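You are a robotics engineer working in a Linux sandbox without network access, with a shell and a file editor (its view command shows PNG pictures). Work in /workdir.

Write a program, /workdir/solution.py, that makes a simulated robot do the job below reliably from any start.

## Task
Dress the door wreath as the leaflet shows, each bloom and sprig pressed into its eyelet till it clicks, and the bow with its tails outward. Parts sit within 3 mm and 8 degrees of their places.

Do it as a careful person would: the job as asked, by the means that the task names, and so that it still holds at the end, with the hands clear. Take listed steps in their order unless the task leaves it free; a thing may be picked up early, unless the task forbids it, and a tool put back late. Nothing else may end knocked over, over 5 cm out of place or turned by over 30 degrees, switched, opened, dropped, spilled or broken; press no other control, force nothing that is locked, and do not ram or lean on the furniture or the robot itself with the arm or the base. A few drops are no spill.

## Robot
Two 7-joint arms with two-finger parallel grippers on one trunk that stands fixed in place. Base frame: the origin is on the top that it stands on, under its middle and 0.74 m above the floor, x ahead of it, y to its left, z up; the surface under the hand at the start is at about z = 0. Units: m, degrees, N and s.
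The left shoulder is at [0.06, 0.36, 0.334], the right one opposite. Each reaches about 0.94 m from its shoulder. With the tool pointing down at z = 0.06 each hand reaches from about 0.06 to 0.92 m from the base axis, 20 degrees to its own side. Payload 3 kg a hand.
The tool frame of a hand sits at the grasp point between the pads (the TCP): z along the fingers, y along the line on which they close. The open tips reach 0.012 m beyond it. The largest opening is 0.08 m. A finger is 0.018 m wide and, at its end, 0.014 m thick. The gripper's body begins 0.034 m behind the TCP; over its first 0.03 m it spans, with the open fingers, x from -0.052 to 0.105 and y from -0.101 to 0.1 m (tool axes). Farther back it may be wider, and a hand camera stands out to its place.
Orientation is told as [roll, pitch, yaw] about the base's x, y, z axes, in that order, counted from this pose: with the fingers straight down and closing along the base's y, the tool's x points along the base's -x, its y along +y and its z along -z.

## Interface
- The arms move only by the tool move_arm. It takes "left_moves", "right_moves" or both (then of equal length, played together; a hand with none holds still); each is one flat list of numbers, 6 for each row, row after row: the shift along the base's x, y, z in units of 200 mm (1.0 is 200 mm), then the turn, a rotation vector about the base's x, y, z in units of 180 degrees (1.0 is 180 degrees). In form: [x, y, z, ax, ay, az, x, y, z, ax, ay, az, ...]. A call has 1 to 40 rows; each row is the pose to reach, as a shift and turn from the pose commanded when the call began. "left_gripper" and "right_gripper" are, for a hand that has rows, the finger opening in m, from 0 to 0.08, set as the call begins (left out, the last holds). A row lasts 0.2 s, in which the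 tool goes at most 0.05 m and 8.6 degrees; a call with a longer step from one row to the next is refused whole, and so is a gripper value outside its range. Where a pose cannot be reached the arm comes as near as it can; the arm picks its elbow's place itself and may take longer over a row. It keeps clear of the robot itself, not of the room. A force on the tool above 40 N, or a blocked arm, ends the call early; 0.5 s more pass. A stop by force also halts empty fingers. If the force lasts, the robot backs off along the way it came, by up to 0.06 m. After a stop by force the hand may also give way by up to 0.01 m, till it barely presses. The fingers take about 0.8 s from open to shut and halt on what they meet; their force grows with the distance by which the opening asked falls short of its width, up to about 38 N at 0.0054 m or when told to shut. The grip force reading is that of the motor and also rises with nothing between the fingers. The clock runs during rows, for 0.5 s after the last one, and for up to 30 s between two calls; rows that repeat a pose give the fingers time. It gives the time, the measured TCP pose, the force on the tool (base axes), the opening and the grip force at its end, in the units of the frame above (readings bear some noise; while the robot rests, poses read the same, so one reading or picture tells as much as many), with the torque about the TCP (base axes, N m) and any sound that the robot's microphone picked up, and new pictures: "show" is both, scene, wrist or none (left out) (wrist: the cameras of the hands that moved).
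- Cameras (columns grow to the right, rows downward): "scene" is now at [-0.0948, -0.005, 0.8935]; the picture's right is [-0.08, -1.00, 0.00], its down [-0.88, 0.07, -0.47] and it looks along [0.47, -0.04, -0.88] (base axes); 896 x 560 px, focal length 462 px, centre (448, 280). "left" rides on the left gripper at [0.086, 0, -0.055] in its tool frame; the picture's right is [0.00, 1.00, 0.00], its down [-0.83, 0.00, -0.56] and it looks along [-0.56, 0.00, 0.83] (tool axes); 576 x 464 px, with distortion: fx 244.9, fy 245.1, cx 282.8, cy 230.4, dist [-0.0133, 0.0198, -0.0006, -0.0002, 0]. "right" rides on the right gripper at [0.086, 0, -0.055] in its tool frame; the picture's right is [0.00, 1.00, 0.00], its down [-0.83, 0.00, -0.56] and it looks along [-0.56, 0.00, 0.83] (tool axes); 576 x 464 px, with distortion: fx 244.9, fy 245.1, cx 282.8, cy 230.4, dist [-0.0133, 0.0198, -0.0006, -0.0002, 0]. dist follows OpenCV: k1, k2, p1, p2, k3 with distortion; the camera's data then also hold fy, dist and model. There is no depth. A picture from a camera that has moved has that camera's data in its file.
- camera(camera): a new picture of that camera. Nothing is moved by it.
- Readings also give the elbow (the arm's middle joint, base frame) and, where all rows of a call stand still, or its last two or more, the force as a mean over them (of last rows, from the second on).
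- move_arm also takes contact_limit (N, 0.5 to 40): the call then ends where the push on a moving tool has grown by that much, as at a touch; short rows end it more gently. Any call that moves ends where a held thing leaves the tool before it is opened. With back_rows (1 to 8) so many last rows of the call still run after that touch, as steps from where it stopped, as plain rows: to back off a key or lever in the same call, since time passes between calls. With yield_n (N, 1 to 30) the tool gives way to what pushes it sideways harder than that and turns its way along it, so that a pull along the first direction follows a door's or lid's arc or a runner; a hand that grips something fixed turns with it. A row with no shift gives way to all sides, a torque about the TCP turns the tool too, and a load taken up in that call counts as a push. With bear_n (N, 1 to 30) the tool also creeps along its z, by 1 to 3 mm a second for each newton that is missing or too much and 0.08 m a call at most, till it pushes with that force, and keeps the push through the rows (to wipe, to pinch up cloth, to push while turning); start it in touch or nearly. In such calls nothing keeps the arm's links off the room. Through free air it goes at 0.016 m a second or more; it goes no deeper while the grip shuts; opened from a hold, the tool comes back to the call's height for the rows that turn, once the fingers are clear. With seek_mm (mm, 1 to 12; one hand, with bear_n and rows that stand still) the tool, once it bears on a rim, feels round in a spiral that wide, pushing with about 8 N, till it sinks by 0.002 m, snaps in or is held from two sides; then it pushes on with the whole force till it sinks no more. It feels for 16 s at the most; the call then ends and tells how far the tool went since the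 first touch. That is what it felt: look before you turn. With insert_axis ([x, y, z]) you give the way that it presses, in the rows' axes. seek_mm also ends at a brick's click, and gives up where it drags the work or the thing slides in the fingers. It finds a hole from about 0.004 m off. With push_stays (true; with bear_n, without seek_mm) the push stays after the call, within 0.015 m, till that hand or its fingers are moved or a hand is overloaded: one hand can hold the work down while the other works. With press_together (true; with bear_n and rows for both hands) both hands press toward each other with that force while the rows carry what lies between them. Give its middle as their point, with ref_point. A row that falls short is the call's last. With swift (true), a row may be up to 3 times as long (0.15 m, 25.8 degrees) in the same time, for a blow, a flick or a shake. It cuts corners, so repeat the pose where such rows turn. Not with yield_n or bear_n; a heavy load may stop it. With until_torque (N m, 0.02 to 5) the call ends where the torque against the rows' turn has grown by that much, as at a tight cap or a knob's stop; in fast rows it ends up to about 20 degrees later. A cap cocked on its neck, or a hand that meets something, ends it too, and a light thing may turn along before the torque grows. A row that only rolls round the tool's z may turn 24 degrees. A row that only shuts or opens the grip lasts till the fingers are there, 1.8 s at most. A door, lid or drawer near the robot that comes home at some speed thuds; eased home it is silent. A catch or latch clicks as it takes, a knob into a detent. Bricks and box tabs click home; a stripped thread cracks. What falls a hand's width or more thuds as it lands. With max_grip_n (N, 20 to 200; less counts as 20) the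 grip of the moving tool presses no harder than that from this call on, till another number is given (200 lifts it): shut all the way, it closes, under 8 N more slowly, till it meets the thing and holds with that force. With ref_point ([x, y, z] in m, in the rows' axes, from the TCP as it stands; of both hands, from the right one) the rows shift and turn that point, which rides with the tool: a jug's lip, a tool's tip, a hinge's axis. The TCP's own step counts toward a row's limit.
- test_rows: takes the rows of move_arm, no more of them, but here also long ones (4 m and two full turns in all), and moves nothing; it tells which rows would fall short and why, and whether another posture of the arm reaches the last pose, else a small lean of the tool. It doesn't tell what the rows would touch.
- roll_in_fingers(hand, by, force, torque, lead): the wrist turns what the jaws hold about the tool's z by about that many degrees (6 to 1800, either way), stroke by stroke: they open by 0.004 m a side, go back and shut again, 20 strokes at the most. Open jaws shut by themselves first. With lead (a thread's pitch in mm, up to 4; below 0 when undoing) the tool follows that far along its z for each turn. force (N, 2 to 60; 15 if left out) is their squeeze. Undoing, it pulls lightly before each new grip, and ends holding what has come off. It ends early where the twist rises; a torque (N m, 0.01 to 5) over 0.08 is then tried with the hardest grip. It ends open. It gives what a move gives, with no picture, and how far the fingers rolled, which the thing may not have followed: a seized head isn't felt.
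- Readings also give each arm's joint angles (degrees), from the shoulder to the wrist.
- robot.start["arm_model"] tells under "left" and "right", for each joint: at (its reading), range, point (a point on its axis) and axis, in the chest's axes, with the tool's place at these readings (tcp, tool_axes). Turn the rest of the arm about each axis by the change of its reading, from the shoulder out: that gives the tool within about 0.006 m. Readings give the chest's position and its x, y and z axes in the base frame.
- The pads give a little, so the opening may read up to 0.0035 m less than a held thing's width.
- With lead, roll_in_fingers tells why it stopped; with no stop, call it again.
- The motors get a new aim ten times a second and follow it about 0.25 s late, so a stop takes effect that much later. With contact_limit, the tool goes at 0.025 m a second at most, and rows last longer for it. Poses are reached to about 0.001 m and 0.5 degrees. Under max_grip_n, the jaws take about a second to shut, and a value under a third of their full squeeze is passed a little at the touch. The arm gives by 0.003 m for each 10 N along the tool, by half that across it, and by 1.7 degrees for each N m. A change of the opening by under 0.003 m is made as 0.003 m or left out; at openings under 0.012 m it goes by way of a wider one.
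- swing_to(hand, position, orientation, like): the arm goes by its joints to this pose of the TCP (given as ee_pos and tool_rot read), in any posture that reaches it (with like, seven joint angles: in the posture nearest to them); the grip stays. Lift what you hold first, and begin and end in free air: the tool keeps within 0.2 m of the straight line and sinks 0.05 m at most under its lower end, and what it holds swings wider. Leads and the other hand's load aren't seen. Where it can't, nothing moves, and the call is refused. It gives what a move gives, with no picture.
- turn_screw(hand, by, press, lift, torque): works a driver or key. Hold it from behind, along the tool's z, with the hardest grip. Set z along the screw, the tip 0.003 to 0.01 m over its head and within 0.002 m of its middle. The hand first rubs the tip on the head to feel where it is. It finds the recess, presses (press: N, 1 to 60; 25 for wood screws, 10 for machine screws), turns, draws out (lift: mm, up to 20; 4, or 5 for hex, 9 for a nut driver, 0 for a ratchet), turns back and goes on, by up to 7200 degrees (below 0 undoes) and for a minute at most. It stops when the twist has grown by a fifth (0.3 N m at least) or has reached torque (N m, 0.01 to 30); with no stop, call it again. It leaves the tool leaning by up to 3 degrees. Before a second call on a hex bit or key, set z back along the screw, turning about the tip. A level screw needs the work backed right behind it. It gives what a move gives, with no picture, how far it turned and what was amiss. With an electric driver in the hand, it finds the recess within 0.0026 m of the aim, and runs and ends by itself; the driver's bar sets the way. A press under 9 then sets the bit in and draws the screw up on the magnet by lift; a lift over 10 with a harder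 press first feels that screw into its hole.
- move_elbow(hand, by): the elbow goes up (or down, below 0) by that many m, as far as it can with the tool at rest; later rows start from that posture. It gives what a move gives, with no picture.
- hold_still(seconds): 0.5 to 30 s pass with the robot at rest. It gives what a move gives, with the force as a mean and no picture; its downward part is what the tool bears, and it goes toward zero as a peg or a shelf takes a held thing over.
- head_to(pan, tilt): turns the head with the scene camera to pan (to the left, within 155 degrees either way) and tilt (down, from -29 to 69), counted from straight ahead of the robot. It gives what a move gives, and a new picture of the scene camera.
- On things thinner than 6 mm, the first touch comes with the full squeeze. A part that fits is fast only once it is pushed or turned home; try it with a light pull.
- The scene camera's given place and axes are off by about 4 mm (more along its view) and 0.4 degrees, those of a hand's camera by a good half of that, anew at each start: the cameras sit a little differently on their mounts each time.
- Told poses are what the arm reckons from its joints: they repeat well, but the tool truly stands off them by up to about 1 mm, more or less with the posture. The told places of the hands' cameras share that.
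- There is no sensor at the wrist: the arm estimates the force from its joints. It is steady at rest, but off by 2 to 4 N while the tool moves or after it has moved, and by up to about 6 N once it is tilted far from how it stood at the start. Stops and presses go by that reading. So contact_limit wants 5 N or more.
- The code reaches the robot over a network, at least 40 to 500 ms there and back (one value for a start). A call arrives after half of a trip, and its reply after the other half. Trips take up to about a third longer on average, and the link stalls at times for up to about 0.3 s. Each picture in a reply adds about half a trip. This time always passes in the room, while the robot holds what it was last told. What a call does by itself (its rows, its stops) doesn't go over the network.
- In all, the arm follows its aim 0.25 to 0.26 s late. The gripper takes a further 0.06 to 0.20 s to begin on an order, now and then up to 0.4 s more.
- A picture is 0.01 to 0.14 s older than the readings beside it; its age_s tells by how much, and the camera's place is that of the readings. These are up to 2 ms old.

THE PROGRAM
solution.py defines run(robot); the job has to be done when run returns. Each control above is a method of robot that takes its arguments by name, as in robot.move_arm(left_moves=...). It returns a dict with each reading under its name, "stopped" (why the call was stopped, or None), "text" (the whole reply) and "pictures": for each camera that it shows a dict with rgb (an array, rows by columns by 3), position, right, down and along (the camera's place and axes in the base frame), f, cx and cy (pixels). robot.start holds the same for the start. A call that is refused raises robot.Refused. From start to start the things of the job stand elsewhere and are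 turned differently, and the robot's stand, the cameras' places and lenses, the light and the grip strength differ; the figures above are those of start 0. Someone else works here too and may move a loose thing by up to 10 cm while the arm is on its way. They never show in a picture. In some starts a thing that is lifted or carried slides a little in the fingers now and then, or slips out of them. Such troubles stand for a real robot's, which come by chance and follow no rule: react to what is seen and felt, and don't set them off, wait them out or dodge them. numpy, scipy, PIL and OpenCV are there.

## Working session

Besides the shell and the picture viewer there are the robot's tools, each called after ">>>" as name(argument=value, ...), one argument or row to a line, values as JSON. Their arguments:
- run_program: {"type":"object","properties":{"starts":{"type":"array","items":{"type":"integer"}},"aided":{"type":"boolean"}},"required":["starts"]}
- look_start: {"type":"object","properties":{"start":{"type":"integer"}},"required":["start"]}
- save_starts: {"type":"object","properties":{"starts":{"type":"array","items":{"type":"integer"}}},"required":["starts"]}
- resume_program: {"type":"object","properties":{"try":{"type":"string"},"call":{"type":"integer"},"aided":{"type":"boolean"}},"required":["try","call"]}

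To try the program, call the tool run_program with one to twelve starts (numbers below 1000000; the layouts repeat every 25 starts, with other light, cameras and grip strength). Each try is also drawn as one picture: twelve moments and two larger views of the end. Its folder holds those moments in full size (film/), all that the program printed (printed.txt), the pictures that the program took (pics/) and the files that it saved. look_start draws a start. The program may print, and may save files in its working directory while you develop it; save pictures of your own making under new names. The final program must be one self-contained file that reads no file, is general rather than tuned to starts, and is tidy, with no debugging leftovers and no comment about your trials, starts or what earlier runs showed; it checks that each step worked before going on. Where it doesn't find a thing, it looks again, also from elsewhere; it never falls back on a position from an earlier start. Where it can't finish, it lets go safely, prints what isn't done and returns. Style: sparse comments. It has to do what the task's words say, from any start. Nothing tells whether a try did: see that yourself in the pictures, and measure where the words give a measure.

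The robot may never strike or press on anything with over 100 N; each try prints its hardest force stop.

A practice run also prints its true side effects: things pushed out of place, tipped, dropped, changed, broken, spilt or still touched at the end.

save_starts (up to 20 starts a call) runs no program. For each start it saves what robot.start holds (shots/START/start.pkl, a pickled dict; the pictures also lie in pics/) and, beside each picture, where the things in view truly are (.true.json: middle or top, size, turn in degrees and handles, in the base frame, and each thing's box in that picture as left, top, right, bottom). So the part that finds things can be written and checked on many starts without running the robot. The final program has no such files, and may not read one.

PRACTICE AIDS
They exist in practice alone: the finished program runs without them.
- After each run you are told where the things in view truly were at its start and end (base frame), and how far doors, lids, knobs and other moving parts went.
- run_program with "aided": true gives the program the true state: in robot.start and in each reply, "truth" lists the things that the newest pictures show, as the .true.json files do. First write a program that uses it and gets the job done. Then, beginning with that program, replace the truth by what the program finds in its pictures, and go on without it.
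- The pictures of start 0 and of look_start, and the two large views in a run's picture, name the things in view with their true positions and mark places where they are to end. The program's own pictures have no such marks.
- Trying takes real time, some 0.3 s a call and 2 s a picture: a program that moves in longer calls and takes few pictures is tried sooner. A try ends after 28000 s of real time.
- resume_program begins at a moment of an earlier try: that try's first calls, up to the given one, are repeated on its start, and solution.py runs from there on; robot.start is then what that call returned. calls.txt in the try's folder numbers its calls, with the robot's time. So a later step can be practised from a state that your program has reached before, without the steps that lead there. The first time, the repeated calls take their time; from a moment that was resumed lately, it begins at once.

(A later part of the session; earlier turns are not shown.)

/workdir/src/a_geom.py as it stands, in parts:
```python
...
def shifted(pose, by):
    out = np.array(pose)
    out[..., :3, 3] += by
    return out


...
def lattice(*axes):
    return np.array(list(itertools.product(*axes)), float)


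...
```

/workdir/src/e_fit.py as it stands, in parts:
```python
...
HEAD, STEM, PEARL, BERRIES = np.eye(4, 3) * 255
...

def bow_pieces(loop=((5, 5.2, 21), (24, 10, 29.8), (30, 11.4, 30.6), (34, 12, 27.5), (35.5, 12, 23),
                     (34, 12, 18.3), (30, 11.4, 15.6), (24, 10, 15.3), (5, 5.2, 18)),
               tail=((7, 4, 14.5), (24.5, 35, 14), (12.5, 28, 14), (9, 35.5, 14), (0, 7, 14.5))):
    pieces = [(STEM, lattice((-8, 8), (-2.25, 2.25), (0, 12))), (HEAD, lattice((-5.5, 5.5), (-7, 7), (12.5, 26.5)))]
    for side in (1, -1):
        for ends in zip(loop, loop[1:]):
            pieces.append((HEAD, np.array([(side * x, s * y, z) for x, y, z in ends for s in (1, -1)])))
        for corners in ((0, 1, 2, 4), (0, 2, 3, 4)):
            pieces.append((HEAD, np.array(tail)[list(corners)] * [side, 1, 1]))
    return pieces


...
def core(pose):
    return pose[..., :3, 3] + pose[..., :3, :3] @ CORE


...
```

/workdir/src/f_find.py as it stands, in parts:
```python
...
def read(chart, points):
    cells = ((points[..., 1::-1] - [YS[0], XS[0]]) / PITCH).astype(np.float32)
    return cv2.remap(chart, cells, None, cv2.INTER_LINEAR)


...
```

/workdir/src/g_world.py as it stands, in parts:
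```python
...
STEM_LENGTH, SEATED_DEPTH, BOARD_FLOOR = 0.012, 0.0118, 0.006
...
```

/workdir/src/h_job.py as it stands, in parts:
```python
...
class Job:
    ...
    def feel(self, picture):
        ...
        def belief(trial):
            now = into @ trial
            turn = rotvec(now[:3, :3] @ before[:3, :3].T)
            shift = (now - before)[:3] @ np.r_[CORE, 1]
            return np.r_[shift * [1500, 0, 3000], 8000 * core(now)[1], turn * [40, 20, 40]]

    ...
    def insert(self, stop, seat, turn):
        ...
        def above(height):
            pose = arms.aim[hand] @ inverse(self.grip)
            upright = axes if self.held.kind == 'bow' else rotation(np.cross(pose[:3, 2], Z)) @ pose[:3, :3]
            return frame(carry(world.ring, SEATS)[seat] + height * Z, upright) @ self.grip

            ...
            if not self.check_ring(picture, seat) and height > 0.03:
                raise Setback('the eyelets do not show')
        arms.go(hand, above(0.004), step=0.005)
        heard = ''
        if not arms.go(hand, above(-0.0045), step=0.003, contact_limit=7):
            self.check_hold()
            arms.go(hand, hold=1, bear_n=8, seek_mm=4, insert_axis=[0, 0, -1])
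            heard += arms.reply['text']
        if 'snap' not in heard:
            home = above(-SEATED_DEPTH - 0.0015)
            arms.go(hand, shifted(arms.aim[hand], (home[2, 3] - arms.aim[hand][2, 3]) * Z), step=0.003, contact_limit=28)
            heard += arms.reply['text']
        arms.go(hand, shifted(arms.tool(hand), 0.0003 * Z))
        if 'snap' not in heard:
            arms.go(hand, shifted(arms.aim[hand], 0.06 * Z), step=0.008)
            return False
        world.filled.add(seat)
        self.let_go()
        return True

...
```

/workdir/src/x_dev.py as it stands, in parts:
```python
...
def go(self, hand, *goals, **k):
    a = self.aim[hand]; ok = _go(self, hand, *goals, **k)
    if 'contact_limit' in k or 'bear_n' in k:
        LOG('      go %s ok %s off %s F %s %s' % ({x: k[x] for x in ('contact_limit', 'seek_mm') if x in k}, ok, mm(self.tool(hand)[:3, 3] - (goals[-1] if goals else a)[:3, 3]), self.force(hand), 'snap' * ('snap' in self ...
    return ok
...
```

```bash
cd /workdir && cat src/x_dev.py dev.py util.py shape.py m.py build.py
```

```text
import pickle, time, traceback
np.set_printoptions(linewidth=200, suppress=True, precision=4)
class Spy:
    def __init__(s, robot):
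        s.r = robot; s.start = robot.start; s.Refused = robot.Refused; s.log = []; s.tag = ''; s.last = robot.start; s.n = 0
    def __getattr__(s, name):
        f = getattr(s.r, name)
        def call(**k):
            s.n += 1
            try:
                o = f(**k)
            except s.Refused as x:
                print('   #%d REFUSED' % s.n, name, x, np.round(k.get('like', 0))); raise
            ex = [l for l in o['text'].split('\n') if not l.startswith(('time', 'left_', 'right_', 'chest', 'head pan', 'left joints', 'right joints', 'every row'))]
            if ex and ex != ['heard: snap']: LOG('   #%d !' % s.n, name, [e[:150] for e in ex])
            if 'time' in o: s.last = o
            return o
        return call
LOGF = open('dev.txt', 'w')
def LOG(*a): print(*a, file=LOGF, flush=True)
REC = []
def mm(v): return np.round(np.asarray(v) * 1e3, 1)
def wrap(cls, name, after):
    f = getattr(cls, name)
    def g(self, *a, **k):
        t = time.process_time(); before = getattr(self, 'grip', None), getattr(getattr(self, 'world', 0), 'ring', None)
        try: out = f(self, *a, **k)
        except Setback as x:
            LOG('  %s: Setback %s' % (name, x)); raise
        s = after(self, out, before, *a)
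        if s: LOG('#%d t%.0f %s (%.1fs) %s' % (self.robot.n, self.robot.last['time'], name, time.process_time() - t, s))
        return out
    setattr(cls, name, g)
def near_truth(J, p):
    T = [t for t in J.robot.last.get('truth', []) if not any(k in t['name'] for k in ('ring', 'board', 'leaflet'))]
    return min(T, key=lambda t: norm(t['centre'] - p)) if T else None
MID = {'bow': (0, .012, .0155), 'red rose': (0, 0, .0205), 'pink rose': (0, 0, .0205), 'sprig': (0, 0, .0185), 'pompom': (0, 0, .0185)}
def versus(J, part):
    c = carry(part.pose, [MID[part.kind]])[0]; t = near_truth(J, c)
    return 'tilt %.0f' % np.degrees(leaning(part.pose)) + (' /%d err %s' % (t['tilt'], mm(c - t['centre'])) if t and norm(c - t['centre']) < .03 else '')
_pic = Job.picture
def picture(self, camera, reply=None):
    p = _pic(self, camera, reply); o = reply or self.arms.reply
    p.id = len(REC); d = o['pictures'][camera]
    REC.append(dict(n=self.robot.n, camera=camera, data={**d, 'rgb': cv2.imencode('.png', d['rgb'])[1]}, pose=p.pose, wood=p.wood, range=cv2.imencode('.png', np.uint16(np.maximum(p.range, 0) * 1000))[1],
                    tool=self.arms.tool(camera) if camera in HANDS else None, width=self.arms.width(camera) if camera in HANDS else None, truth=o.get('truth'), notes=[]))
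    return p
Job.picture = picture
def a_measure(J, out, b, pictures, part):
    REC[pictures[-1].id]['notes'].append(('measure', part.kind, part.pose, [p.id for p in pictures]))
    return '%s %s at %s fits %s pic %d' % (part.kind, versus(J, part), mm(part.centre).astype(int), np.round(out, 2), pictures[-1].id)
def a_feel(J, out, b, picture):
    g, g0 = inverse(J.grip), inverse(b[0]); REC[picture.id]['notes'].append(('feel', J.held.kind, J.held.pose, J.arms.tool(J.hand) @ g0))
    return '%s tip moved %s core %s turn %.1f fit %.2f w %.1f pic %d' % (versus(J, J.held), mm((g - g0)[:3, 3]), mm(core(g) - core(g0)), np.degrees(np.arccos(min(1, g[:3, 2] @ g0[:3, 2]))), out, J.arms.width(J.hand) * 1e3, picture.id)
wrap(Job, 'measure', a_measure); wrap(Job, 'feel', a_feel)
wrap(Job, 'check_ring', lambda J, o, b, p, seat: 'n %s seat %d moved %s' % (o, seat, mm(carry(J.world.ring, SEATS)[seat, :2] - carry(b[1], SEATS)[seat, :2])))
wrap(Job, 'calibrate', lambda J, o, b: 'x %s px %.2f n %d' % (mm(o.x), np.median(np.abs(o.fun[12:])), len(o.fun) // 2 - 6))
wrap(Job, 'survey', lambda J, o, b: ' '.join('%s%s' % (p.kind[:3], mm(p.centre[:2]).astype(int)) for p in J.world.parts if not on_board(J.world.boards, p.centre, -.012)) + ' n=%d' % len(J.world.parts))
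def lean_of(g): return np.degrees(np.arctan2(inverse(g)[0, 2], -inverse(g)[2, 2]))
wrap(Job, 'plan_grip', lambda J, o, b, part: '%s lean %.0f slant %.0f cost %.1f q %s' % (o[0], lean_of(o[1]), np.degrees(slant(o[2].tool)), o[2].cost, np.degrees(o[2].joints).astype(int)))
wrap(Job, 'insert', lambda J, o, b, stop, seat, turn: '%s seat %d %s cost %.1f ==========' % (o, seat, SEAT_KINDS[seat], stop.cost))
wrap(Job, 'set_down', lambda J, o, b: 'at %s tilt %.0f' % (mm(J.world.parts[-1].centre), np.degrees(leaning(J.world.parts[-1].pose))))
_go = Arms.go
def go(self, hand, *goals, **k):
    a = self.aim[hand]; ok = _go(self, hand, *goals, **k)
    if 'contact_limit' in k or 'bear_n' in k:
        LOG('      go %s ok %s off %s F %s %s' % ({x: k[x] for x in ('contact_limit', 'seek_mm') if x in k}, ok, mm(self.tool(hand)[:3, 3] - (goals[-1] if goals else a)[:3, 3]), self.force(hand), 'snap' * ('snap' in self.reply['text'])))
    return ok
Arms.go = go
_run = run
def run(robot):
    r = Spy(robot)
    try: _run(r)
    except Exception: LOG(traceback.format_exc()); print(traceback.format_exc()[-600:])
    LOG('END t', r.last['time'], 'calls', r.n)
    pickle.dump(REC, open('rec.pkl', 'wb'))
from util import *
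import glob
def load(*names):
    G={}
    for n in names: exec(compile(open(f'/workdir/src/{n}.py').read(),n,'exec'),G)
    return G
G=load('a_geom','b_space','c_arms',*[f[13:-3] for f in sorted(glob.glob('/workdir/src/[d-w]_*.py'))]); globals().update({k:v for k,v in G.items() if not k.startswith('__')})
np.set_printoptions(linewidth=200, suppress=True, precision=4)
MOUNT = frame((0.0856, 0, -0.0548), [[0, -0.8267, -0.5626], [1, 0, 0], [0, -0.5626, 0.8267]])
def tool_of(o,h): return frame(o[h+'_ee_pos'],Rotation.from_euler('xyz',o[h+'_tool_rot'],degrees=True).as_matrix()@DOWN)
def pic(o,h,wood=None):
    p=o['pictures'][h]
    pose=frame(p['position'],np.stack([p['right'],p['down'],p['along']],1)) if h=='scene' else tool_of(o,h)@MOUNT
    cov=robot_covers({k:rad(o[k+'_joint angles']) for k in HANDS},{k:o[k+'_grip_width'] for k in HANDS},h)
    if h!='scene': cov+=finger_covers(tool_of(o,h),o[h+'_grip_width'])
    P=Picture(p,pose,cov,wood); P.rgb=p['rgb']; return P
def rgbat(p,pts): return cv2.remap(p.rgb,p.pixels(pts).astype(np.float32),None,cv2.INTER_LINEAR)
def survey(L): return {'scene':pic(L[0][1],'scene'),'left':pic(L[1][1],'left'),'right':pic(L[1][1],'right')}
def truths(L):
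    s={}
    for _,o in L:
        for t in o.get('truth',[]): s[tuple(t['centre'])]=t
    return list(s.values())
def u8(x,s=255): 
    x=np.clip(np.nan_to_num(x)*s,0,255).astype(np.uint8); return x if x.ndim==3 else np.dstack([x]*3)
def kind_of(t,p):
    n=t['name']
    if 'rose' not in n: return [k for k in ('bow','sprig','pompom') if k in n][0]
    g=np.arange(-8,9)*.001; T=p.sample(np.array(t['centre'])+g[None,:,None]*p.pose[:3,0]*1.6+g[:,None,None]*p.pose[:3,1]*1.6)[0]
    return 'red rose' if np.nanpercentile(hue(T),70)>1.45 else 'pink rose'
def show(p,s,pose,n=130):
    steps=(np.arange(-s.half,s.half)+.5)/s.focal
    pts=s.eye+s.axes[:,2]+steps[None,:,None]*s.axes[:,0]+steps[:,None,None]*s.axes[:,1]
    im=rgbat(p,pts).astype(float); im=u8((im/im.max())**.8)
    im=cv2.resize(im,(n,n),interpolation=cv2.INTER_CUBIC); D=cv2.resize(s.draw(pose),(n,n)); E=cv2.resize(u8(s.seen*s.known+.3*(1-s.known)),(n,n))
    for c,col in enumerate([(255,255,0),(0,255,255),(255,255,255)]):
        cs,_=cv2.findContours((D[...,c]>.5).astype(np.uint8),cv2.RETR_LIST,cv2.CHAIN_APPROX_NONE)
        cv2.drawContours(im,cs,-1,col,1); cv2.drawContours(E,cs,-1,col,1)
    return im,E
def recs(d): return pickle.load(open(d+'/rec.pkl','rb'))
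def repic(r):
    data={**r['data'],'rgb':cv2.imdecode(r['data']['rgb'],1)}
    P=Picture(data,r['pose'],[],r['wood']); P.rgb=data['rgb']
    if 'range' in r: P.range=cv2.imdecode(r['range'],-1).astype(np.float32)/1000
    elif r['tool'] is not None: P.cover(finger_covers(r['tool'],r['width']))
    return P
def R(n,s=None): return glob.glob('/workdir/runs/%03d_start%s'%(n,'*' if s is None else s))[0]
def overlay(r,n=200,note=-1,which=2):
    p=repic(r); nt=r['notes'][note]; s=Sight(p,nt[1],core(nt[which]),.062 if nt[1]=='bow' else .044,(),.00045 if nt[0]=='feel' else .0007)
    return list(show(p,s,nt[which],n))
import pickle, json, numpy as np, cv2
def st(n): return pickle.load(open(f'/workdir/shots/{n}/start.pkl','rb'))
def tru(n,c='scene'): return json.load(open(f'/workdir/shots/{n}/pics/000_{c}.true.json'))['things']
def sv(name,rgb,s=1):
    if s!=1: rgb=cv2.resize(rgb,None,fx=s,fy=s,interpolation=cv2.INTER_CUBIC)
    cv2.imwrite('/workdir/v/'+name+'.png',rgb[...,::-1] if rgb.ndim==3 else rgb)
def proj(p,P):
    P=np.atleast_2d(np.asarray(P,float))-np.asarray(p['position'])
    x=P@np.asarray(p['right']);y=P@np.asarray(p['down']);z=P@np.asarray(p['along'])
    x=x/z;y=y/z
    if 'dist' in p:
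        k1,k2,p1,p2,k3=p['dist'];r=x*x+y*y;s=1+k1*r+k2*r*r+k3*r**3
        x,y=x*s+2*p1*x*y+p2*(r+2*x*x),y*s+p1*(r+2*y*y)+2*p2*x*y
    return np.stack([p['f']*x+p['cx'],p.get('fy',p['f'])*y+p['cy']],1)
def top(p,x0,x1,y0,y1,z=0.0,res=0.001):
    X,Y=np.meshgrid(np.arange(x1,x0,-res),np.arange(y1,y0,-res),indexing='ij')
    uv=proj(p,np.stack([X.ravel(),Y.ravel(),np.full(X.size,z)],1)).astype(np.float32).reshape(X.shape+(2,))
    return cv2.remap(p['rgb'],uv[...,0],uv[...,1],cv2.INTER_CUBIC)
import glob
def rundir(n): return glob.glob(f'/workdir/runs/{n:03d}_*')
def log(d): return pickle.load(open(d+'/log.pkl','rb'))
def grid(ims,c):
    h=max(i.shape[0] for i in ims); w=max(i.shape[1] for i in ims)
    ims=[np.pad(i,((0,h-i.shape[0]),(0,w-i.shape[1]),(0,0))) for i in ims]
    while len(ims)%c: ims.append(np.zeros_like(ims[0]))
    return np.vstack([np.hstack(ims[i:i+c]) for i in range(0,len(ims),c)])
def lab(im,t,s=0.6):
    im=np.ascontiguousarray(im).copy(); cv2.putText(im,str(t),(4,int(26*s)+2),0,s,(255,255,0),2 if s>0.5 else 1); return im
def datasets(): return sorted(glob.glob('/workdir/runs/01[67]_*'),key=lambda d:int(d.split('start')[1]))
def views(d):
    out={}
    for t,o in log(d):
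        if isinstance(t,tuple): out.setdefault(tuple(t[1]['centre']),(t[1],[]))[1].append(o)
    return list(out.values())
def crop(p,P,r=0.04,n=150):
    u=proj(p,P)[0];s=p['f']*r/((np.array(P)-p['position'])@p['along'])
    M=np.array([[2*s/n,0,u[0]-s],[0,2*s/n,u[1]-s]])
    return cv2.warpAffine(p['rgb'],M,(n,n),flags=cv2.INTER_CUBIC|cv2.WARP_INVERSE_MAP)
from dev import *
def setshape(s,pieces):
    s.pieces=[(p,q/1000) for p,q in pieces]; s.points=np.vstack([q for _,q in s.pieces]); s.cuts=np.cumsum([len(q) for _,q in s.pieces])[:-1]; s.middles=np.array([q.mean(0) for _,q in s.pieces])
def fit_shape(make,x0,groups,rounds=5,stiff=3.,cell=2):
    """groups: [sights, pose, belief]; joint Gauss-Newton over shape and poses (Schur)"""
    x=np.array(x0,float); piv=frame(CORE)
    def res(g,pose,pieces):
        for s in g[0]: setshape(s,pieces)
        return np.concatenate([s.misfit(pose,cell) for s in g[0]]+[np.float32(g[2](pose))])
    for it in range(rounds):
        H=np.eye(len(x))*stiff**2; b=stiff**2*(x-x0); tot=0; P=make(x); st=.4
        PP=[(make(x+st*e),make(x-st*e)) for e in np.eye(len(x))]
        for g in groups:
            for s in g[0]: setshape(s,P)
            g[1],_=settle(g[0],g[1],g[2],[cell]); r=res(g,g[1],P); tot+=r@r
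            mv=lambda c:nudge(g[1]@piv,c*[1,1,1,40,40,40]*.00035)@inverse(piv)
            Jp=np.array([res(g,mv(e),P)-res(g,mv(-e),P) for e in np.eye(6)])/2
            Jx=np.array([res(g,g[1],a)-res(g,g[1],c) for a,c in PP])/(2*st)
            K=np.linalg.inv(Jp@Jp.T+np.eye(6)*.5); C=Jx@Jp.T
            H+=Jx@Jx.T-C@K@C.T; b+=Jx@r-C@K@(Jp@r)
        x-=np.linalg.solve(H,b); print(it,round(tot),flush=True)
    for g in groups:
        for s in g[0]: setshape(s,make(x))
    return x
import runpy,sys,time,os,pickle,glob
from mock import Mock
from util import log
os.chdir('/tmp')
for n in map(int,sys.argv[1:]):
  G=runpy.run_path('/workdir/solution.py'); t=time.time()
  L=log(glob.glob(f'/workdir/runs/01[67]_start{n}')[0]); T={tuple(t['centre']):t for _,o in L for t in o['truth']}.values()
  m=Mock(G,n); J=G['Job'](G['Spy'](m)); np=G['np']
  o=dict(L[1][1]); o['pictures']={**o['pictures'],**L[0][1]['pictures']}; m.o=o; J.arms.reply=o
  J.rest={h:J.arms.joints(h) for h in G['HANDS']}; J.arms.aim={h:J.arms.tool(h) for h in G['HANDS']}
  J.survey()
  fits=[f for f in pickle.load(open('/workdir/fits.pkl','rb')) if f[0].endswith('start%d'%n)]
  W=J.world
  for kind in G['ORDER']:
    for part in sorted([p for p in W.parts if p.kind==kind],key=lambda p:not G['on_board'](W.boards,p.centre,-.012)):
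      f=[f for f in fits if np.linalg.norm(G['core'](f[3])-part.centre)<.03 and (f[1]['tilt']>10 or kind=='bow')]
      ob=G['on_board'](W.boards,part.centre,-.012)
      if ob and kind!='bow': W.parts.remove(part); W.filled.add(W.free(kind)[0]); continue
      tr=min(T,key=lambda t:np.linalg.norm(t['centre']-part.centre)); c=np.array(tr['centre']) if np.linalg.norm(tr['centre']-part.centre)<.03 else part.centre
      part.pose=f[0][3] if f else G['stance'](c*[1,1,0]+[0,0,.025+.006*ob],0,0,np.pi/2*(kind=='bow'))
      if f and kind=='pompom': part.pose=G['stance'](c*[1,1,0]+[0,0,.018],np.radians(49),np.arctan2(f[0][3][1,2],f[0][3][0,2]))
      if not ob: part.pose[2,3]-=G['carry'](part.pose,G['OUTLINE'][kind])[:,2].min()
      part.place(part.pose); t0=time.time()
      s='%d %s %s r%.3f tilt %.0f: '%(n,kind,np.round(part.centre[:2],3),np.hypot(part.centre[0]-.06,abs(part.centre[1])-.36),np.degrees(G['leaning'](part.pose)))
      try:
        hand,grip,stop=J.plan_grip(part); s+='%s lean %.0f slant %.0f cost %.1f %.1fs'%(hand,G['lean_of'](grip),np.degrees(G['slant'](stop.tool)),stop.cost,time.time()-t0)
        J.travel(hand,stop.joints); J.held,J.grip=part,grip; W.parts.remove(part)
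        pl=J.plan_seat(hand,kind,grip)
        if pl: J.travel(hand,pl[0].joints); W.filled.add(pl[1]); s+=' seat %.1f'%pl[0].cost
        else:
            m.o[hand+'_grip_width']=.035; J.arms.reply=m.o; J.set_down(); W.parts.remove(part); W.filled.add(W.free(kind)[0]); s+=' down %s tilt %.0f'%(np.round(part.centre[:2],2),np.degrees(G['leaning'](part.pose)))
        J.held=None
      except G['Setback'] as x:
        s+=' !!! %s'%x; J.held=None; W.filled.add(W.free(kind)[0])
        if part in W.parts: W.parts.remove(part)
      print(s,'%.1fs'%(time.time()-t0),flush=True)
import sys,glob
fs=sorted(glob.glob('/workdir/src/[a-w]_*.py'))+['/workdir/src/'+f+'.py' for f in sys.argv[1:]]
open('/workdir/solution.py','w').write(''.join(open(f).read() for f in fs))
```

```bash
cd /workdir && ls runs | tail -5; cat runs/020*/dev.txt | head -80; ls runs/020*; cat runs/020*/printed.txt | tail -30
```

```text
017_start23
017_start9
018_start0
019_start13
020_start13
#7 t11 survey (2.5s) red[184 414] pin[ 166 -124] spr[166 492] pom[ 180 -220] n=17
#21 t55 calibrate (1.8s) x [-0.8  0.6 -0.6 -5.4  0.8 -0.5  0.2 -0.1  0.9  1.8  6.1  5.7 -3.6 -2.7  6.1] px 0.21 n 89
#25 t65 measure (1.2s) bow tilt 1 at [478 399  30] fits [0.87 0.91] pic 11
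#25 t65 plan_grip (0.1s) left lean -10 slant 10 cost 2.1 q [ -15    7    9  145   -5   35 -183]
#32 t85 measure (1.7s) bow tilt 0 at [478 399  30] fits [0.86 0.91 0.88] pic 12
#34 t88 measure (2.4s) bow tilt 0 at [478 399  30] fits [0.86 0.91 0.88 0.85] pic 13
      go {'contact_limit': 8} ok True off [-0.  -0.1  0.1] F [-0.3  0.   1.2] 
#38 t98 feel (0.1s) tilt 3 tip moved [ 0.8  0.  -0.6] core [-0.6 -0.3 -0.3] turn 3.2 fit 0.81 w 70.0 pic 14
#41 t103 feel (0.1s) tilt 1 tip moved [-2.   0.5  0.3] core [-1.9 -0.1  0.3] turn 1.4 fit 0.81 w 70.0 pic 15
#41 t103 check_ring (0.0s) n 4 seat 0 moved [ 0.1 -0.2]
#42 t105 feel (0.1s) tilt 0 tip moved [-1.  -0.2  0.8] core [-0.9 -0.   0.7] turn 0.5 fit 0.81 w 70.0 pic 16
#42 t105 check_ring (0.0s) n 3 seat 0 moved [-0.3 -0.1]
   #44 ! move_arm ["stopped in row 3 (left hand): the force on the tool changed by as much as was asked; the commanded pose now lies on the row's line, as far along as th"]
      go {'contact_limit': 7} ok False off [ 0.5 -0.5  3.9] F [-1.2  0.   2. ] 
   #45 ! move_arm ['the left tool went since the first touch: [-0.0028, -0.0005, -0.0065]', 'stopped in row 2 (left hand): it sank and bears again, or is held from two sides; the commanded pose is now the measured one']
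      go {'seek_mm': 4} ok False off [-2.8 -0.5 -6.7] F [-1.4  1.1  2.1] 
      go {'contact_limit': 28} ok True off [ 0.1 -0.3  4.7] F [-4.7  3.2 17.8] 
#48 t120 insert (0.4s) False seat 0 bow cost 2.2 ==========
#50 t122 feel (0.1s) tilt 3 tip moved [-2.6  0.2  1.1] core [-1.6  0.   0.9] turn 2.4 fit 0.75 w 70.0 pic 17
#50 t122 check_ring (0.0s) n False seat 0 moved [0. 0.]
  insert: Setback the eyelets do not show
   #54 ! move_arm ["stopped in row 8 (left hand): the force on the tool changed by as much as was asked; the commanded pose now lies on the row's line, as far along as th"]
      go {'contact_limit': 6} ok False off [0.2 0.3 0.8] F [-0.2  0.5  2.4] 
#58 t137 set_down (0.2s) at [310.1 642.2  24.1] tilt 2
#61 t144 survey (2.0s) bow[306 630] red[188 414] pin[ 168 -124] spr[174 488] n=17
#65 t156 measure (1.1s) bow tilt 22 at [309 637  24] fits [0.88 0.85] pic 22
#65 t156 plan_grip (0.1s) left lean -15 slant 7 cost 1.6 q [ -44    0   -5  163  -16   10 -134]
#67 t160 measure (1.6s) bow tilt 21 at [309 637  24] fits [0.88 0.85 0.86] pic 23
#69 t163 measure (1.9s) bow tilt 22 at [309 637  24] fits [0.88 0.86 0.86 0.85] pic 24
      go {'contact_limit': 8} ok True off [-0.2  0.1 -0.1] F [-0.8  1.8  1.1] 
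#73 t172 feel (0.1s) tilt 22 tip moved [-1.  -0.1  1. ] core [-1.  -0.2  1. ] turn 0.3 fit 0.76 w 70.0 pic 25
#76 t178 feel (0.1s) tilt 2 /2 err [-2.6  1.6 -0.4] tip moved [-0.6 -0.  -0.2] core [-1.2 -0.4 -0. ] turn 1.7 fit 0.79 w 70.0 pic 26
#76 t178 check_ring (0.0s) n False seat 0 moved [0. 0.]
  insert: Setback the eyelets do not show
   #80 ! move_arm ["stopped in row 7 (left hand): the force on the tool changed by as much as was asked; the commanded pose now lies on the row's line, as far along as th"]
      go {'contact_limit': 6} ok False off [-0.  -0.1  1.7] F [ 0.  -0.9  3.2] 
#84 t193 set_down (0.2s) at [310.1 643.8  25. ] tilt 3
#88 t200 survey (1.9s) bow[312 620] red[188 414] pin[ 168 -124] spr[174 486] n=17
#95 t218 survey (1.9s) bow[312 620] red[188 414] pin[ 168 -124] spr[174 486] n=17
#102 t237 survey (1.9s) bow[312 620] red[188 414] pin[ 168 -124] spr[176 486] n=17
#109 t255 survey (2.1s) bow[312 620] red[188 414] pin[ 168 -124] spr[176 486] n=17
#116 t273 survey (2.1s) bow[314 620] red[188 414] pin[ 168 -124] spr[176 484] n=17
Traceback (most recent call last):
  File "solution.py", line 1474, in run
    try: _run(r)
         ~~~~^^^
  File "solution.py", line 1399, in run
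    Job(robot).dress()
    ~~~~~~~~~~~~~~~~^^
  File "solution.py", line 1384, in dress
    self.fit(min(parts, key=lambda part: (on_board(world.boards, part.centre, -0.012),
    ~~~~~~~~^^^^^^^^^^^^^^^^^^^^^^^^^^^^^^^^^^^^^^^^^^^^^^^^^^^^^^^^^^^^^^^^^^^^^^^^^^
  File "solution.py", line 1354, in fit
    self.pick(part)
    ~~~~~~~~~^^^^^^
  File "solution.py", line 1217, in pick
    self.spot(picture, part)
    ~~~~~~~~~^^^^^^^^^^^^^^^
  File "solution.py", line 1090, in spot
    raise Setback('the %s is not where it was seen' % part.kind)
<run_path>.Setback: the bow is not where it was seen

END t 285.1 calls 120
calls.txt
dev.txt
film
film.png
pics
printed.txt
rec.pkl
solution.py
Setback: the eyelets do not show
Setback: the eyelets do not show
Setback: the bow is not where it was seen
Setback: the bow is not where it was seen
Setback: the bow is not where it was seen
Setback: the bow is not where it was seen
Setback: the bow is not where it was seen
^^^^^^^^^^^^^^^^^^^^^^^^^^^^^^^^^^^^^^^^^^^^^^^^^
                                          (part.centre[1] > world.ring[1, 3]) != (self.hand == 'left'))))
                                          ^^^^^^^^^^^^^^^^^^^^^^^^^^^^^^^^^^^^^^^^^^^^^^^^^^^^^^^^^^^^^^^
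  File "solution.py", line 1354, in fit
    self.pick(part)
    ~~~~~~~~~^^^^^^
  File "solution.py", line 1217, in pick
    self.spot(picture, part)
    ~~~~~~~~~^^^^^^^^^^^^^^^
  File "solution.py", line 1090, in spot
    raise Setback('the %s is not where it was seen' % part.kind)
<run_path>.Setback: the bow is not where it was seen
```

```bash
cd /workdir && python - <<'E'
import re
def sub(f,a,b):
    s=open(f).read(); assert s.count(a)==1,(f,a,s.count(a)); open(f,'w').write(s.replace(a,b))
s=open('src/e_fit.py').read()
i=s.index('def bow_pieces'); j=s.index('    for side in (1, -1):\n        for ends')
s=s[:i]+'''def bow_pieces(loop=((5.4, 5, 20.3), (24.7, 9.2, 28.9), (30.1, 10.7, 30.2), (33.8, 11.5, 27.5), (34.9, 11.7, 22.9),
                     (34.4, 11.5, 18.1), (30.7, 10.8, 13.9), (24.3, 9.3, 15.3), (6.1, 4.3, 20.5)),
               tail=((6.8, 4.1, 14.6), (24.3, 34.3, 13), (13.1, 27.8, 14), (9.5, 35.2, 13.6), (-0.5, 7.2, 13.9))):
    pieces = [(STEM, lattice((-7.1, 7.1), (-1.3, 1.3), (0, 12))), (HEAD, lattice((-5.2, 5.2), (-6, 6), (12.8, 25.9)))]
'''+s[j:]
open('src/e_fit.py','w').write(s)
sub('src/h_job.py','shift * [1500, 0, 3000], 8000 * core(now)[1], turn * [40, 20, 40]','shift * [30000, 0, 3000], 8000 * core(now)[1], turn * [60, 300, 60]')
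sub('src/h_job.py','''        if 'snap' not in heard:
            home = above(-SEATED_DEPTH - 0.0015)
            arms.go(hand, shifted(arms.aim[hand], (home[2, 3] - arms.aim[hand][2, 3]) * Z), step=0.003, contact_limit=28)
            heard += arms.reply['text']
''','''        for beyond, limit in ((0.003, 26), (0.0075, 14)):
            if 'snap' not in heard:
                home = above(-SEATED_DEPTH - beyond)
                arms.go(hand, shifted(arms.aim[hand], (home[2, 3] - arms.aim[hand][2, 3]) * Z), step=0.003, contact_limit=limit)
                heard += arms.reply['text']
''')
E
cat > ed.py <<'E'
def sub(f,a,b):
    f='/workdir/src/'+f+'.py'; s=open(f).read(); assert s.count(a)==1,(f,a,s.count(a)); open(f,'w').write(s.replace(a,b))
def between(f,a,b,new):
    f='/workdir/src/'+f+'.py'; s=open(f).read(); assert s.count(a)==1,(a,s.count(a)); i=s.index(a); j=s.index(b,i+1) if b else len(s); open(f,'w').write(s[:i]+new+s[j:])
E
python build.py x_dev
```

```text
(no output)
```

>>> run_program(
  starts=[13,2],
  aided=true,
)

```text
start 13: the program ran to its end; ended at 465 s after 227 calls; force stops 0; side effects: wr red9 is still touched; picture: runs/021_start13/film.png
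truly, at the start (base frame, m): wreath ring middle [0.355, 0.122, 0.01], turned -88.0 degrees; wreath rose middle [0.257, -0.078, 0.027], turned -90.0 degrees; pompom flower middle [0.329, -0.222, 0.025], turned -90.0 degrees; wreath rose middle [0.259, 0.333, 0.027], turned -91.0 degrees; leaf sprig middle [0.405, 0.402, 0.025], turned -91.0 degrees; wreath rose middle [0.329, -0.15, 0.027], turned -90.0 degrees; pompom flower middle [0.261, 0.405, 0.025], turned -91.0 degrees; wreath rose middle [0.407, 0.474, 0.027], turned -91.0 degrees; leaf sprig middle [0.329, -0.078, 0.025], turned -90.0 degrees; pompom flower middle [0.331, 0.331, 0.025], turned -91.0 degrees; wreath rose middle [0.167, -0.124, 0.021], turned 100.0 degrees; leaf sprig middle [0.401, -0.15, 0.025], turned -90.0 degrees; wreath rose middle [0.333, 0.403, 0.027], turned -91.0 degrees; pompom flower middle [0.181, -0.223, 0.019], turned 124.0 degrees; wreath rose middle [0.401, -0.078, 0.027], turned -90.0 degrees; wreath bow middle [0.467, 0.4, 0.021], turned -91.0 degrees
truly, at the end (base frame, m): wreath ring middle [0.354, 0.121, 0.01], turned -88.0 degrees; leaf sprig middle [0.391, 0.008, 0.027], turned 110.0 degrees; wreath rose middle [0.257, -0.078, 0.027], turned -90.0 degrees; pompom flower middle [0.329, -0.222, 0.025], turned -90.0 degrees; wreath rose middle [0.259, 0.333, 0.027], turned -91.0 degrees; leaf sprig middle [0.242, 0.056, 0.027], turned -14.0 degrees; wreath rose middle [0.329, -0.15, 0.027], turned -90.0 degrees; pompom flower middle [0.261, 0.405, 0.025], turned -91.0 degrees; leaf sprig middle [0.239, 0.181, 0.027], turned -145.0 degrees; wreath rose middle [0.386, 0.437, 0.173], turned -96.0 degrees; pompom flower middle [0.331, 0.331, 0.025], turned -91.0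 degrees; wreath rose middle [0.167, -0.124, 0.021], turned 100.0 degrees; leaf sprig middle [0.385, 0.236, 0.027], turned -91.0 degrees; wreath rose middle [0.333, 0.403, 0.027], turned -91.0 degrees; pompom flower middle [0.181, -0.223, 0.019], turned 124.0 degrees; wreath rose middle [0.401, -0.078, 0.027], turned -90.0 degrees
Setback: the sprig is out of reach
   #102 REFUSED swing_to it found no way there; nothing moved [ -64.    1.    7.  139.   46.   45. -149.]
   #222 REFUSED swing_to it found no way there; nothing moved [  8.  -6.  24. 154.  66.  19. -92.]
   #223 REFUSED swing_to it found no way there; nothing moved [ 14. -15.  41. 141.  73.  -1. -80.]
   #224 REFUSED swing_to it found no way there; nothing moved [  39.  -24.   20.  148.  136.    3. -159.]
Setback: the left arm refused its way
   #225 REFUSED swing_to it found no way there; nothing moved [ -77.    5.   31.  151.  -22.   37. -207.]
   #226 REFUSED swing_to it found no way there; nothing moved [-47. -16.  40. 148.  80.  -2. -73.]
   #227 REFUSED swing_to it found no way there; nothing moved [-35. -14.  33. 151.  75.   2. -58.]
~~~~~~~~~^^
  File "solution.py", line 1397, in dress
    self.set_down()
    ~~~~~~~~~~~~~^^
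  File "solution.py", line 1432, in g
    try: out = f(self, *a, **k)
               ~^^^^^^^^^^^^^^^
  File "solution.py", line 1345, in set_down
    self.travel(hand, stop.joints)
    ~~~~~~~~~~~^^^^^^^^^^^^^^^^^^^
  File "solution.py", line 1151, in travel
    self.arms.travel(self.space(hand), joints)
    ~~~~~~~~~~~~~~~~^^^^^^^^^^^^^^^^^^^^^^^^^^
  File "solution.py", line 409, in travel
    raise Setback('the %s arm refused its way' % space.hand)
<run_path>.Setback: the left arm refused its way

start 2: the program ran to its end; ended at 566 s after 322 calls; force stops 0; side effects: none; picture: runs/021_start2/film.png
truly, at the start (base frame, m): wreath ring middle [0.295, -0.179, 0.01], turned -90.0 degrees; leaf sprig middle [0.331, 0.159, 0.025], turned -89.0 degrees; wreath rose middle [0.263, -0.387, 0.027], turned -90.0 degrees; pompom flower middle [0.334, -0.532, 0.025], turned -90.0 degrees; wreath rose middle [0.26, 0.014, 0.027], turned -89.0 degrees; leaf sprig middle [0.404, 0.087, 0.025], turned -89.0 degrees; wreath rose middle [0.335, -0.46, 0.027], turned -90.0 degrees; pompom flower middle [0.15, 0.073, 0.019], turned -135.0 degrees; wreath rose middle [0.403, 0.159, 0.027], turned -89.0 degrees; leaf sprig middle [0.335, -0.388, 0.025], turned -90.0 degrees; wreath rose middle [0.184, 0.151, 0.021], turned -82.0 degrees; pompom flower middle [0.332, 0.015, 0.025], turned -89.0 degrees; wreath rose middle [0.262, -0.531, 0.027], turned -90.0 degrees; leaf sprig middle [0.407, -0.46, 0.025], turned -90.0 degrees; wreath rose middle [0.332, 0.087, 0.027], turned -89.0 degrees; wreath rose middle [0.407, -0.388, 0.027], turned -90.0 degrees
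truly, at the end (base frame, m): wreath ring middle [0.299, -0.183, 0.01], turned -89.0 degrees; leaf sprig middle [0.185, -0.122, 0.027], turned 157.0 degrees; wreath rose middle [0.217, -0.096, 0.029], turned 142.0 degrees; pompom flower middle [0.396, -0.243, 0.027], turned -55.0 degrees; wreath rose middle [0.26, 0.014, 0.027], turned -89.0 degrees; leaf sprig middle [0.334, -0.297, 0.027], turned -143.0 degrees; wreath rose middle [0.335, -0.46, 0.027], turned -90.0 degrees; pompom flower middle [0.395, -0.122, 0.027], turned -19.0 degrees; wreath rose middle [0.219, -0.273, 0.029], turned 53.0 degrees; leaf sprig middle [0.186, -0.248, 0.027], turned -176.0 degrees; wreath rose middle [0.402, -0.163, 0.029], turned 50.0 degrees; pompom flower middle [0.515, -0.673, 0.019], turned 14.0 degrees; wreath rose middle [0.263, -0.531, 0.027], turned -90.0 degrees; leaf sprig middle [0.331, -0.069, 0.027], turned 56.0 degrees; wreath rose middle [0.332, 0.087, 0.027], turned -89.0 degrees; pompom flower middle [0.248, -0.069, 0.027], turned 177.0 degrees
   #274 REFUSED swing_to it found no way there; nothing moved [  6.   1. -31. 154. -84.  -6. -87.]
   #314 REFUSED swing_to it found no way there; nothing moved [  65.   11.  -57.  155. -158.  -30.   -5.]
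   #316 REFUSED swing_to it found no way there; nothing moved [  65.   11.  -57.  155. -158.  -30.   -5.]
   #318 REFUSED swing_to it found no way there; nothing moved [  65.   11.  -57.  155. -158.  -30.   -5.]
Setback: the right arm refused its way
   #319 REFUSED swing_to it found no way there; nothing moved [ 59.  11. -67. 150.  -8.   6.  45.]
   #321 REFUSED swing_to it found no way there; nothing moved [ 34.  24. -78. 154.  32.  32. 107.]
 1432, in g
    try: out = f(self, *a, **k)
               ~^^^^^^^^^^^^^^^
  File "solution.py", line 1345, in set_down
    self.travel(hand, stop.joints)
    ~~~~~~~~~~~^^^^^^^^^^^^^^^^^^^
  File "solution.py", line 1151, in travel
    self.arms.travel(self.space(hand), joints)
    ~~~~~~~~~~~~~~~~^^^^^^^^^^^^^^^^^^^^^^^^^^
  File "solution.py", line 405, in travel
    self.swing(space.hand, joints)
    ~~~~~~~~~~^^^^^^^^^^^^^^^^^^^^
  File "solution.py", line 399, in swing
    raise Setback('the %s arm was stopped on its way' % hand)
<run_path>.Setback: the right arm was stopped on its way
```

```bash
cd /workdir; cut -c1-190 runs/021_start13/dev.txt | grep -v "^  File\|^    " | head -120
```

```text
#7 t11 survey (2.5s) red[186 414] pin[ 166 -126] spr[168 492] pom[ 180 -218] n=17
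#21 t54 calibrate (1.6s) x [-0.8  0.4 -0.5 -6.2  1.   0.1  0.9  0.   0.8  2.1  2.2  4.7 -4.3 -2.7  5.1] px 0.21 n 93
#25 t64 measure (1.1s) bow tilt 0 at [478 399  31] fits [0.91 0.93] pic 11
#25 t64 plan_grip (0.1s) left lean -10 slant 10 cost 2.0 q [ -16    7   11  145   -4   36 -183]
#32 t82 measure (1.7s) bow tilt 0 at [478 399  30] fits [0.91 0.93 0.93] pic 12
#34 t86 measure (2.2s) bow tilt 0 at [478 399  31] fits [0.91 0.94 0.93 0.9 ] pic 13
#38 t95 feel (0.1s) tilt 0 tip moved [ 0.1 -0.  -0.5] core [-0.  -0.1 -0.5] turn 0.4 fit 0.89 w 70.0 pic 14
#41 t101 feel (0.1s) tilt 1 tip moved [ 0.2  0.1 -0.1] core [ 0.   0.  -0.1] turn 0.5 fit 0.90 w 70.0 pic 15
#41 t101 check_ring (0.0s) n 4 seat 0 moved [ 0.3 -0.4]
#42 t103 feel (0.1s) tilt 1 tip moved [ 0.2  0.1 -0.1] core [-0. -0. -0.] turn 0.4 fit 0.90 w 70.0 pic 16
#42 t103 check_ring (0.0s) n 4 seat 0 moved [-0.1  0.2]
   #44 ! move_arm ["stopped in row 3 (left hand): the force on the tool changed by as much as was asked; the commanded pose now lies on the row's line, as far along as th"]
   #45 ! move_arm ['the left tool went since the first touch: [0.0007, 0.0003, -0.0068]', 'stopped in row 2 (left hand): it sank and bears again, or is held from two sides; the commanded pos
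#50 t115 insert (0.4s) True seat 0 bow cost 2.1 ==========
#55 t128 measure (0.4s) sprig tilt 148 /150 err [ 0.  -0.6 -0.2] at [172 491  12] fits [0.9  0.84] pic 18
  plan_grip: Setback the sprig is out of reach
#60 t138 survey (2.2s) red[188 414] pin[ 168 -124] spr[174 488] pom[ 180 -218] n=16
#64 t148 measure (0.2s) sprig tilt 154 /150 err [ 2.  -0.4  5.2] at [173 491  17] fits [0.92] pic 22
#64 t148 plan_grip (0.3s) left lean -115 slant 44 cost 28.5 q [-19  -7 -10 171 -28  59 -30]
#67 t153 measure (0.3s) sprig tilt 162 /150 err [ 1.8 -1.1  0.4] at [173 491  12] fits [0.9  0.89] pic 23
#67 t153 plan_grip (0.3s) left lean -130 slant 37 cost 33.2 q [ 88  70 -79 171  58  75 -92]
#72 t165 measure (0.5s) sprig tilt 160 /150 err [ 0.7 -1.   1.5] at [173 491  13] fits [0.9  0.89 0.89] pic 24
#74 t168 measure (0.6s) sprig tilt 159 /150 err [ 0.5 -0.7  1.8] at [173 491  13] fits [0.89 0.89 0.89 0.88] pic 25
#78 t175 feel (0.0s) tilt 160 /150 err [1.1 0.4 1.4] tip moved [ 0.  -0.1  0.4] core [0.  0.1 0.4] turn 0.5 fit 0.88 w 33.0 pic 26
   #83 ! move_arm ["stopped in row 7 (left hand): the force on the tool changed by as much as was asked; the commanded pose now lies on the row's line, as far along as th"]
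#87 t194 set_down (1.3s) at [309.6 643.6  17.5] tilt 100
#91 t202 measure (0.4s) sprig tilt 152 /150 err [-0.4 -0.6 -1.1] at [296 633  11] fits [0.88 0.89] pic 28
#91 t202 plan_grip (0.4s) left lean -100 slant 52 cost 23.8 q [-86   0  32 166 157  39   7]
#95 t211 measure (0.4s) sprig tilt 152 /150 err [ 0.1  0.3 -0.6] at [295 633  11] fits [0.87 0.9  0.87] pic 29
#97 t213 measure (0.6s) sprig tilt 156 /150 err [-0.4  0.1 -0.3] at [295 633  11] fits [0.86 0.89 0.89 0.88] pic 30
#101 t221 feel (0.1s) tilt 156 /150 err [-1.3 -0.5 -0.6] tip moved [-0.   0.8 -0.9] core [ 0.  -0.4 -0.9] turn 2.7 fit 0.91 w 33.0 pic 31
   #106 ! move_arm ["stopped in row 8 (left hand): the force on the tool changed by as much as was asked; the commanded pose now lies on the row's line, as far along as th"]
#110 t240 set_down (0.2s) at [309.9 644.2  18.3] tilt 75
#114 t248 measure (0.4s) sprig tilt 47 /53 err [ 0.1 -0.3 -1.3] at [315 648  16] fits [0.71 0.79] pic 33
#114 t248 plan_grip (0.5s) left lean -15 slant 32 cost 3.5 q [-19   6 -24 152 140  13  26]
#117 t256 measure (0.5s) sprig tilt 46 /53 err [ 0.  -0.2 -1.4] at [315 648  16] fits [0.71 0.79 0.74] pic 34
#119 t258 measure (0.6s) sprig tilt 45 /53 err [-0.1 -0.2 -1.9] at [315 648  15] fits [0.71 0.78 0.75 0.75] pic 35
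#123 t266 feel (0.0s) tilt 46 /54 err [ 0.5  0.2 -1.6] tip moved [-0.  -0.4 -0.1] core [-0.   0.2 -0.1] turn 1.4 fit 0.74 w 33.2 pic 36
#126 t277 feel (0.1s) tilt 5 /9 err [ 0.5  0.5 -1.1] tip moved [-0.2 -2.4  0.5] core [-0.  -0.1  0.6] turn 5.3 fit 0.75 w 32.8 pic 37
#126 t277 check_ring (0.0s) n 6 seat 9 moved [-0.8  0.5]
#127 t278 feel (0.1s) tilt 2 /4 err [ 0.7  0.6 -1.5] tip moved [-0.3 -0.3  0.4] core [-0.   0.2  0.4] turn 1.3 fit 0.75 w 32.8 pic 38
#127 t278 check_ring (0.0s) n 5 seat 9 moved [ 0.2 -0.1]
   #129 ! move_arm ["stopped in row 3 (left hand): the force on the tool changed by as much as was asked; the commanded pose now lies on the row's line, as far along as th"]
   #130 ! move_arm ['the left tool went since the first touch: [-0.0002, 0.0002, -0.0061]', 'stopped in row 2 (left hand): it sank and bears again, or is held from two sides; the commanded p
   #132 ! move_arm ['heard: snap', "stopped in row 2 (left hand): the force on the tool changed by as much as was asked; the commanded pose now lies on the row's line, as far along as th"]
#136 t294 insert (1.1s) True seat 9 sprig cost 2.1 ==========
#136 t294 plan_grip (0.8s) left lean -5 slant 5 cost 2.2 q [-11  -4   4 168  -2  10   9]
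#140 t302 measure (0.2s) sprig tilt 1 /0 err [-1.2 -0.4 -0.4] at [403 401  31] fits [0.78] pic 39
#142 t304 measure (0.4s) sprig tilt 1 /0 err [-1.2 -0.4 -0.5] at [403 401  31] fits [0.78 0.75] pic 40
#146 t311 feel (0.0s) tilt 2 /1 err [-1.  -0.6 -0.1] tip moved [-0.2  0.6  0.2] core [-0.   0.3  0.1] turn 0.8 fit 0.76 w 33.0 pic 41
#148 t318 feel (0.1s) tilt 1 /2 err [-0.7 -0.7 -1.2] tip moved [-0.1  0.7  0.4] core [-0.   0.2  0.4] turn 1.2 fit 0.73 w 33.0 pic 42
#148 t318 check_ring (0.0s) n 6 seat 1 moved [-1.4 -0.3]
#149 t320 feel (0.0s) tilt 0 /2 err [ 0.2 -0.7 -0.1] tip moved [-0.1 -0.1 -0.8] core [-0.  -0.3 -0.8] turn 0.4 fit 0.73 w 33.0 pic 43
#149 t320 check_ring (0.0s) n 4 seat 1 moved [-0.2  0. ]
#156 t330 insert (0.3s) True seat 1 sprig cost 1.8 ==========
#156 t330 plan_grip (1.2s) right lean -5 slant 5 cost 2.1 q [ 74   1 -28 158 -12  19  88]
#163 t346 measure (0.2s) sprig tilt 1 /0 err [-0.9  0.6 -0.5] at [328 -77  31] fits [0.76] pic 44
#165 t348 measure (0.3s) sprig tilt 1 /0 err [-0.7  0.3 -0.4] at [328 -77  31] fits [0.77 0.73] pic 45
#169 t355 feel (0.0s) tilt 2 /1 err [-1.  -0.5 -1.1] tip moved [-0.2 -1.   1.1] core [-0.  -0.7  1.1] turn 0.9 fit 0.66 w 33.9 pic 46
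#171 t364 feel (0.1s) tilt 0 /2 err [0.1 0.9 0.2] tip moved [-0.1  0.  -1.3] core [-0.   0.2 -1.3] turn 0.4 fit 0.79 w 33.9 pic 47
#171 t364 check_ring (0.0s) n 5 seat 2 moved [0.6 0.2]
#172 t366 feel (0.1s) tilt 1 /2 err [0.1 0.9 0.8] tip moved [-0.2  0.3 -0.2] core [-0.   0.  -0.2] turn 0.6 fit 0.74 w 33.9 pic 48
#172 t366 check_ring (0.0s) n 4 seat 2 moved [-0.1 -0.2]
#179 t376 insert (0.2s) True seat 2 sprig cost 1.7 ==========
#179 t376 plan_grip (0.8s) right lean -5 slant 5 cost 2.1 q [ 62   2 -30 158  -8  16  55]
#182 t386 measure (0.2s) sprig tilt 1 /0 err [-0.7  0.1 -0.5] at [ 400 -149   31] fits [0.76] pic 49
#184 t388 measure (0.3s) sprig tilt 2 /0 err [-0.7  0.1 -0.5] at [ 400 -149   31] fits [0.77 0.72] pic 50
#188 t395 feel (0.0s) tilt 2 /1 err [-0.8 -0.2  0.1] tip moved [-0.1  0.2  0.2] core [-0.   0.2  0.2] turn 0.3 fit 0.76 w 33.0 pic 51
#190 t399 feel (0.1s) tilt 0 /2 err [-0.3 -0.5 -0. ] tip moved [-0.2 -0.   0.1] core [-0.  -0.1  0.1] turn 0.4 fit 0.75 w 33.0 pic 52
#190 t399 check_ring (0.0s) n 5 seat 10 moved [0.6 0.2]
#191 t401 feel (0.0s) tilt 1 /2 err [ 0.1  0.2 -0.9] tip moved [-0.2  0.   0.3] core [-0.   0.   0.3] turn 0.3 fit 0.76 w 33.0 pic 53
#191 t401 check_ring (0.0s) n 3 seat 10 moved [0.2 0. ]
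#199 t412 insert (0.2s) True seat 10 sprig cost 1.6 ==========
#205 t424 measure (0.4s) red rose tilt 0 /0 err [-0.  -0.7 -0.6] at [188 413  24] fits [0.95 0.9 ] pic 55
#205 t424 plan_grip (0.4s) left lean -15 slant 15 cost 7.0 q [-62   8  52 161 161 -29  11]
#214 t449 measure (0.5s) red rose tilt 1 /0 err [-0.  -0.7 -0.6] at [188 413  24] fits [0.95 0.9  0.86] pic 56
#216 t451 measure (0.7s) red rose tilt 1 /0 err [-0.  -0.6 -0.8] at [188 413  24] fits [0.95 0.91 0.86 0.89] pic 57
#220 t459 feel (0.0s) tilt 1 /0 err [-0.1 -0.6 -0.5] tip moved [-0.  -0.2  0.5] core [-0.  -0.3  0.5] turn 0.3 fit 0.87 w 33.9 pic 58
  insert: Setback the left arm refused its way
  set_down: Setback the left arm refused its way
Traceback (most recent call last):
<run_path>.Setback: the left arm refused its way

During handling of the above exception, another exception occurred:

Traceback (most recent call last):
<run_path>.Setback: the left arm refused its way

END t 462.9 calls 227
```

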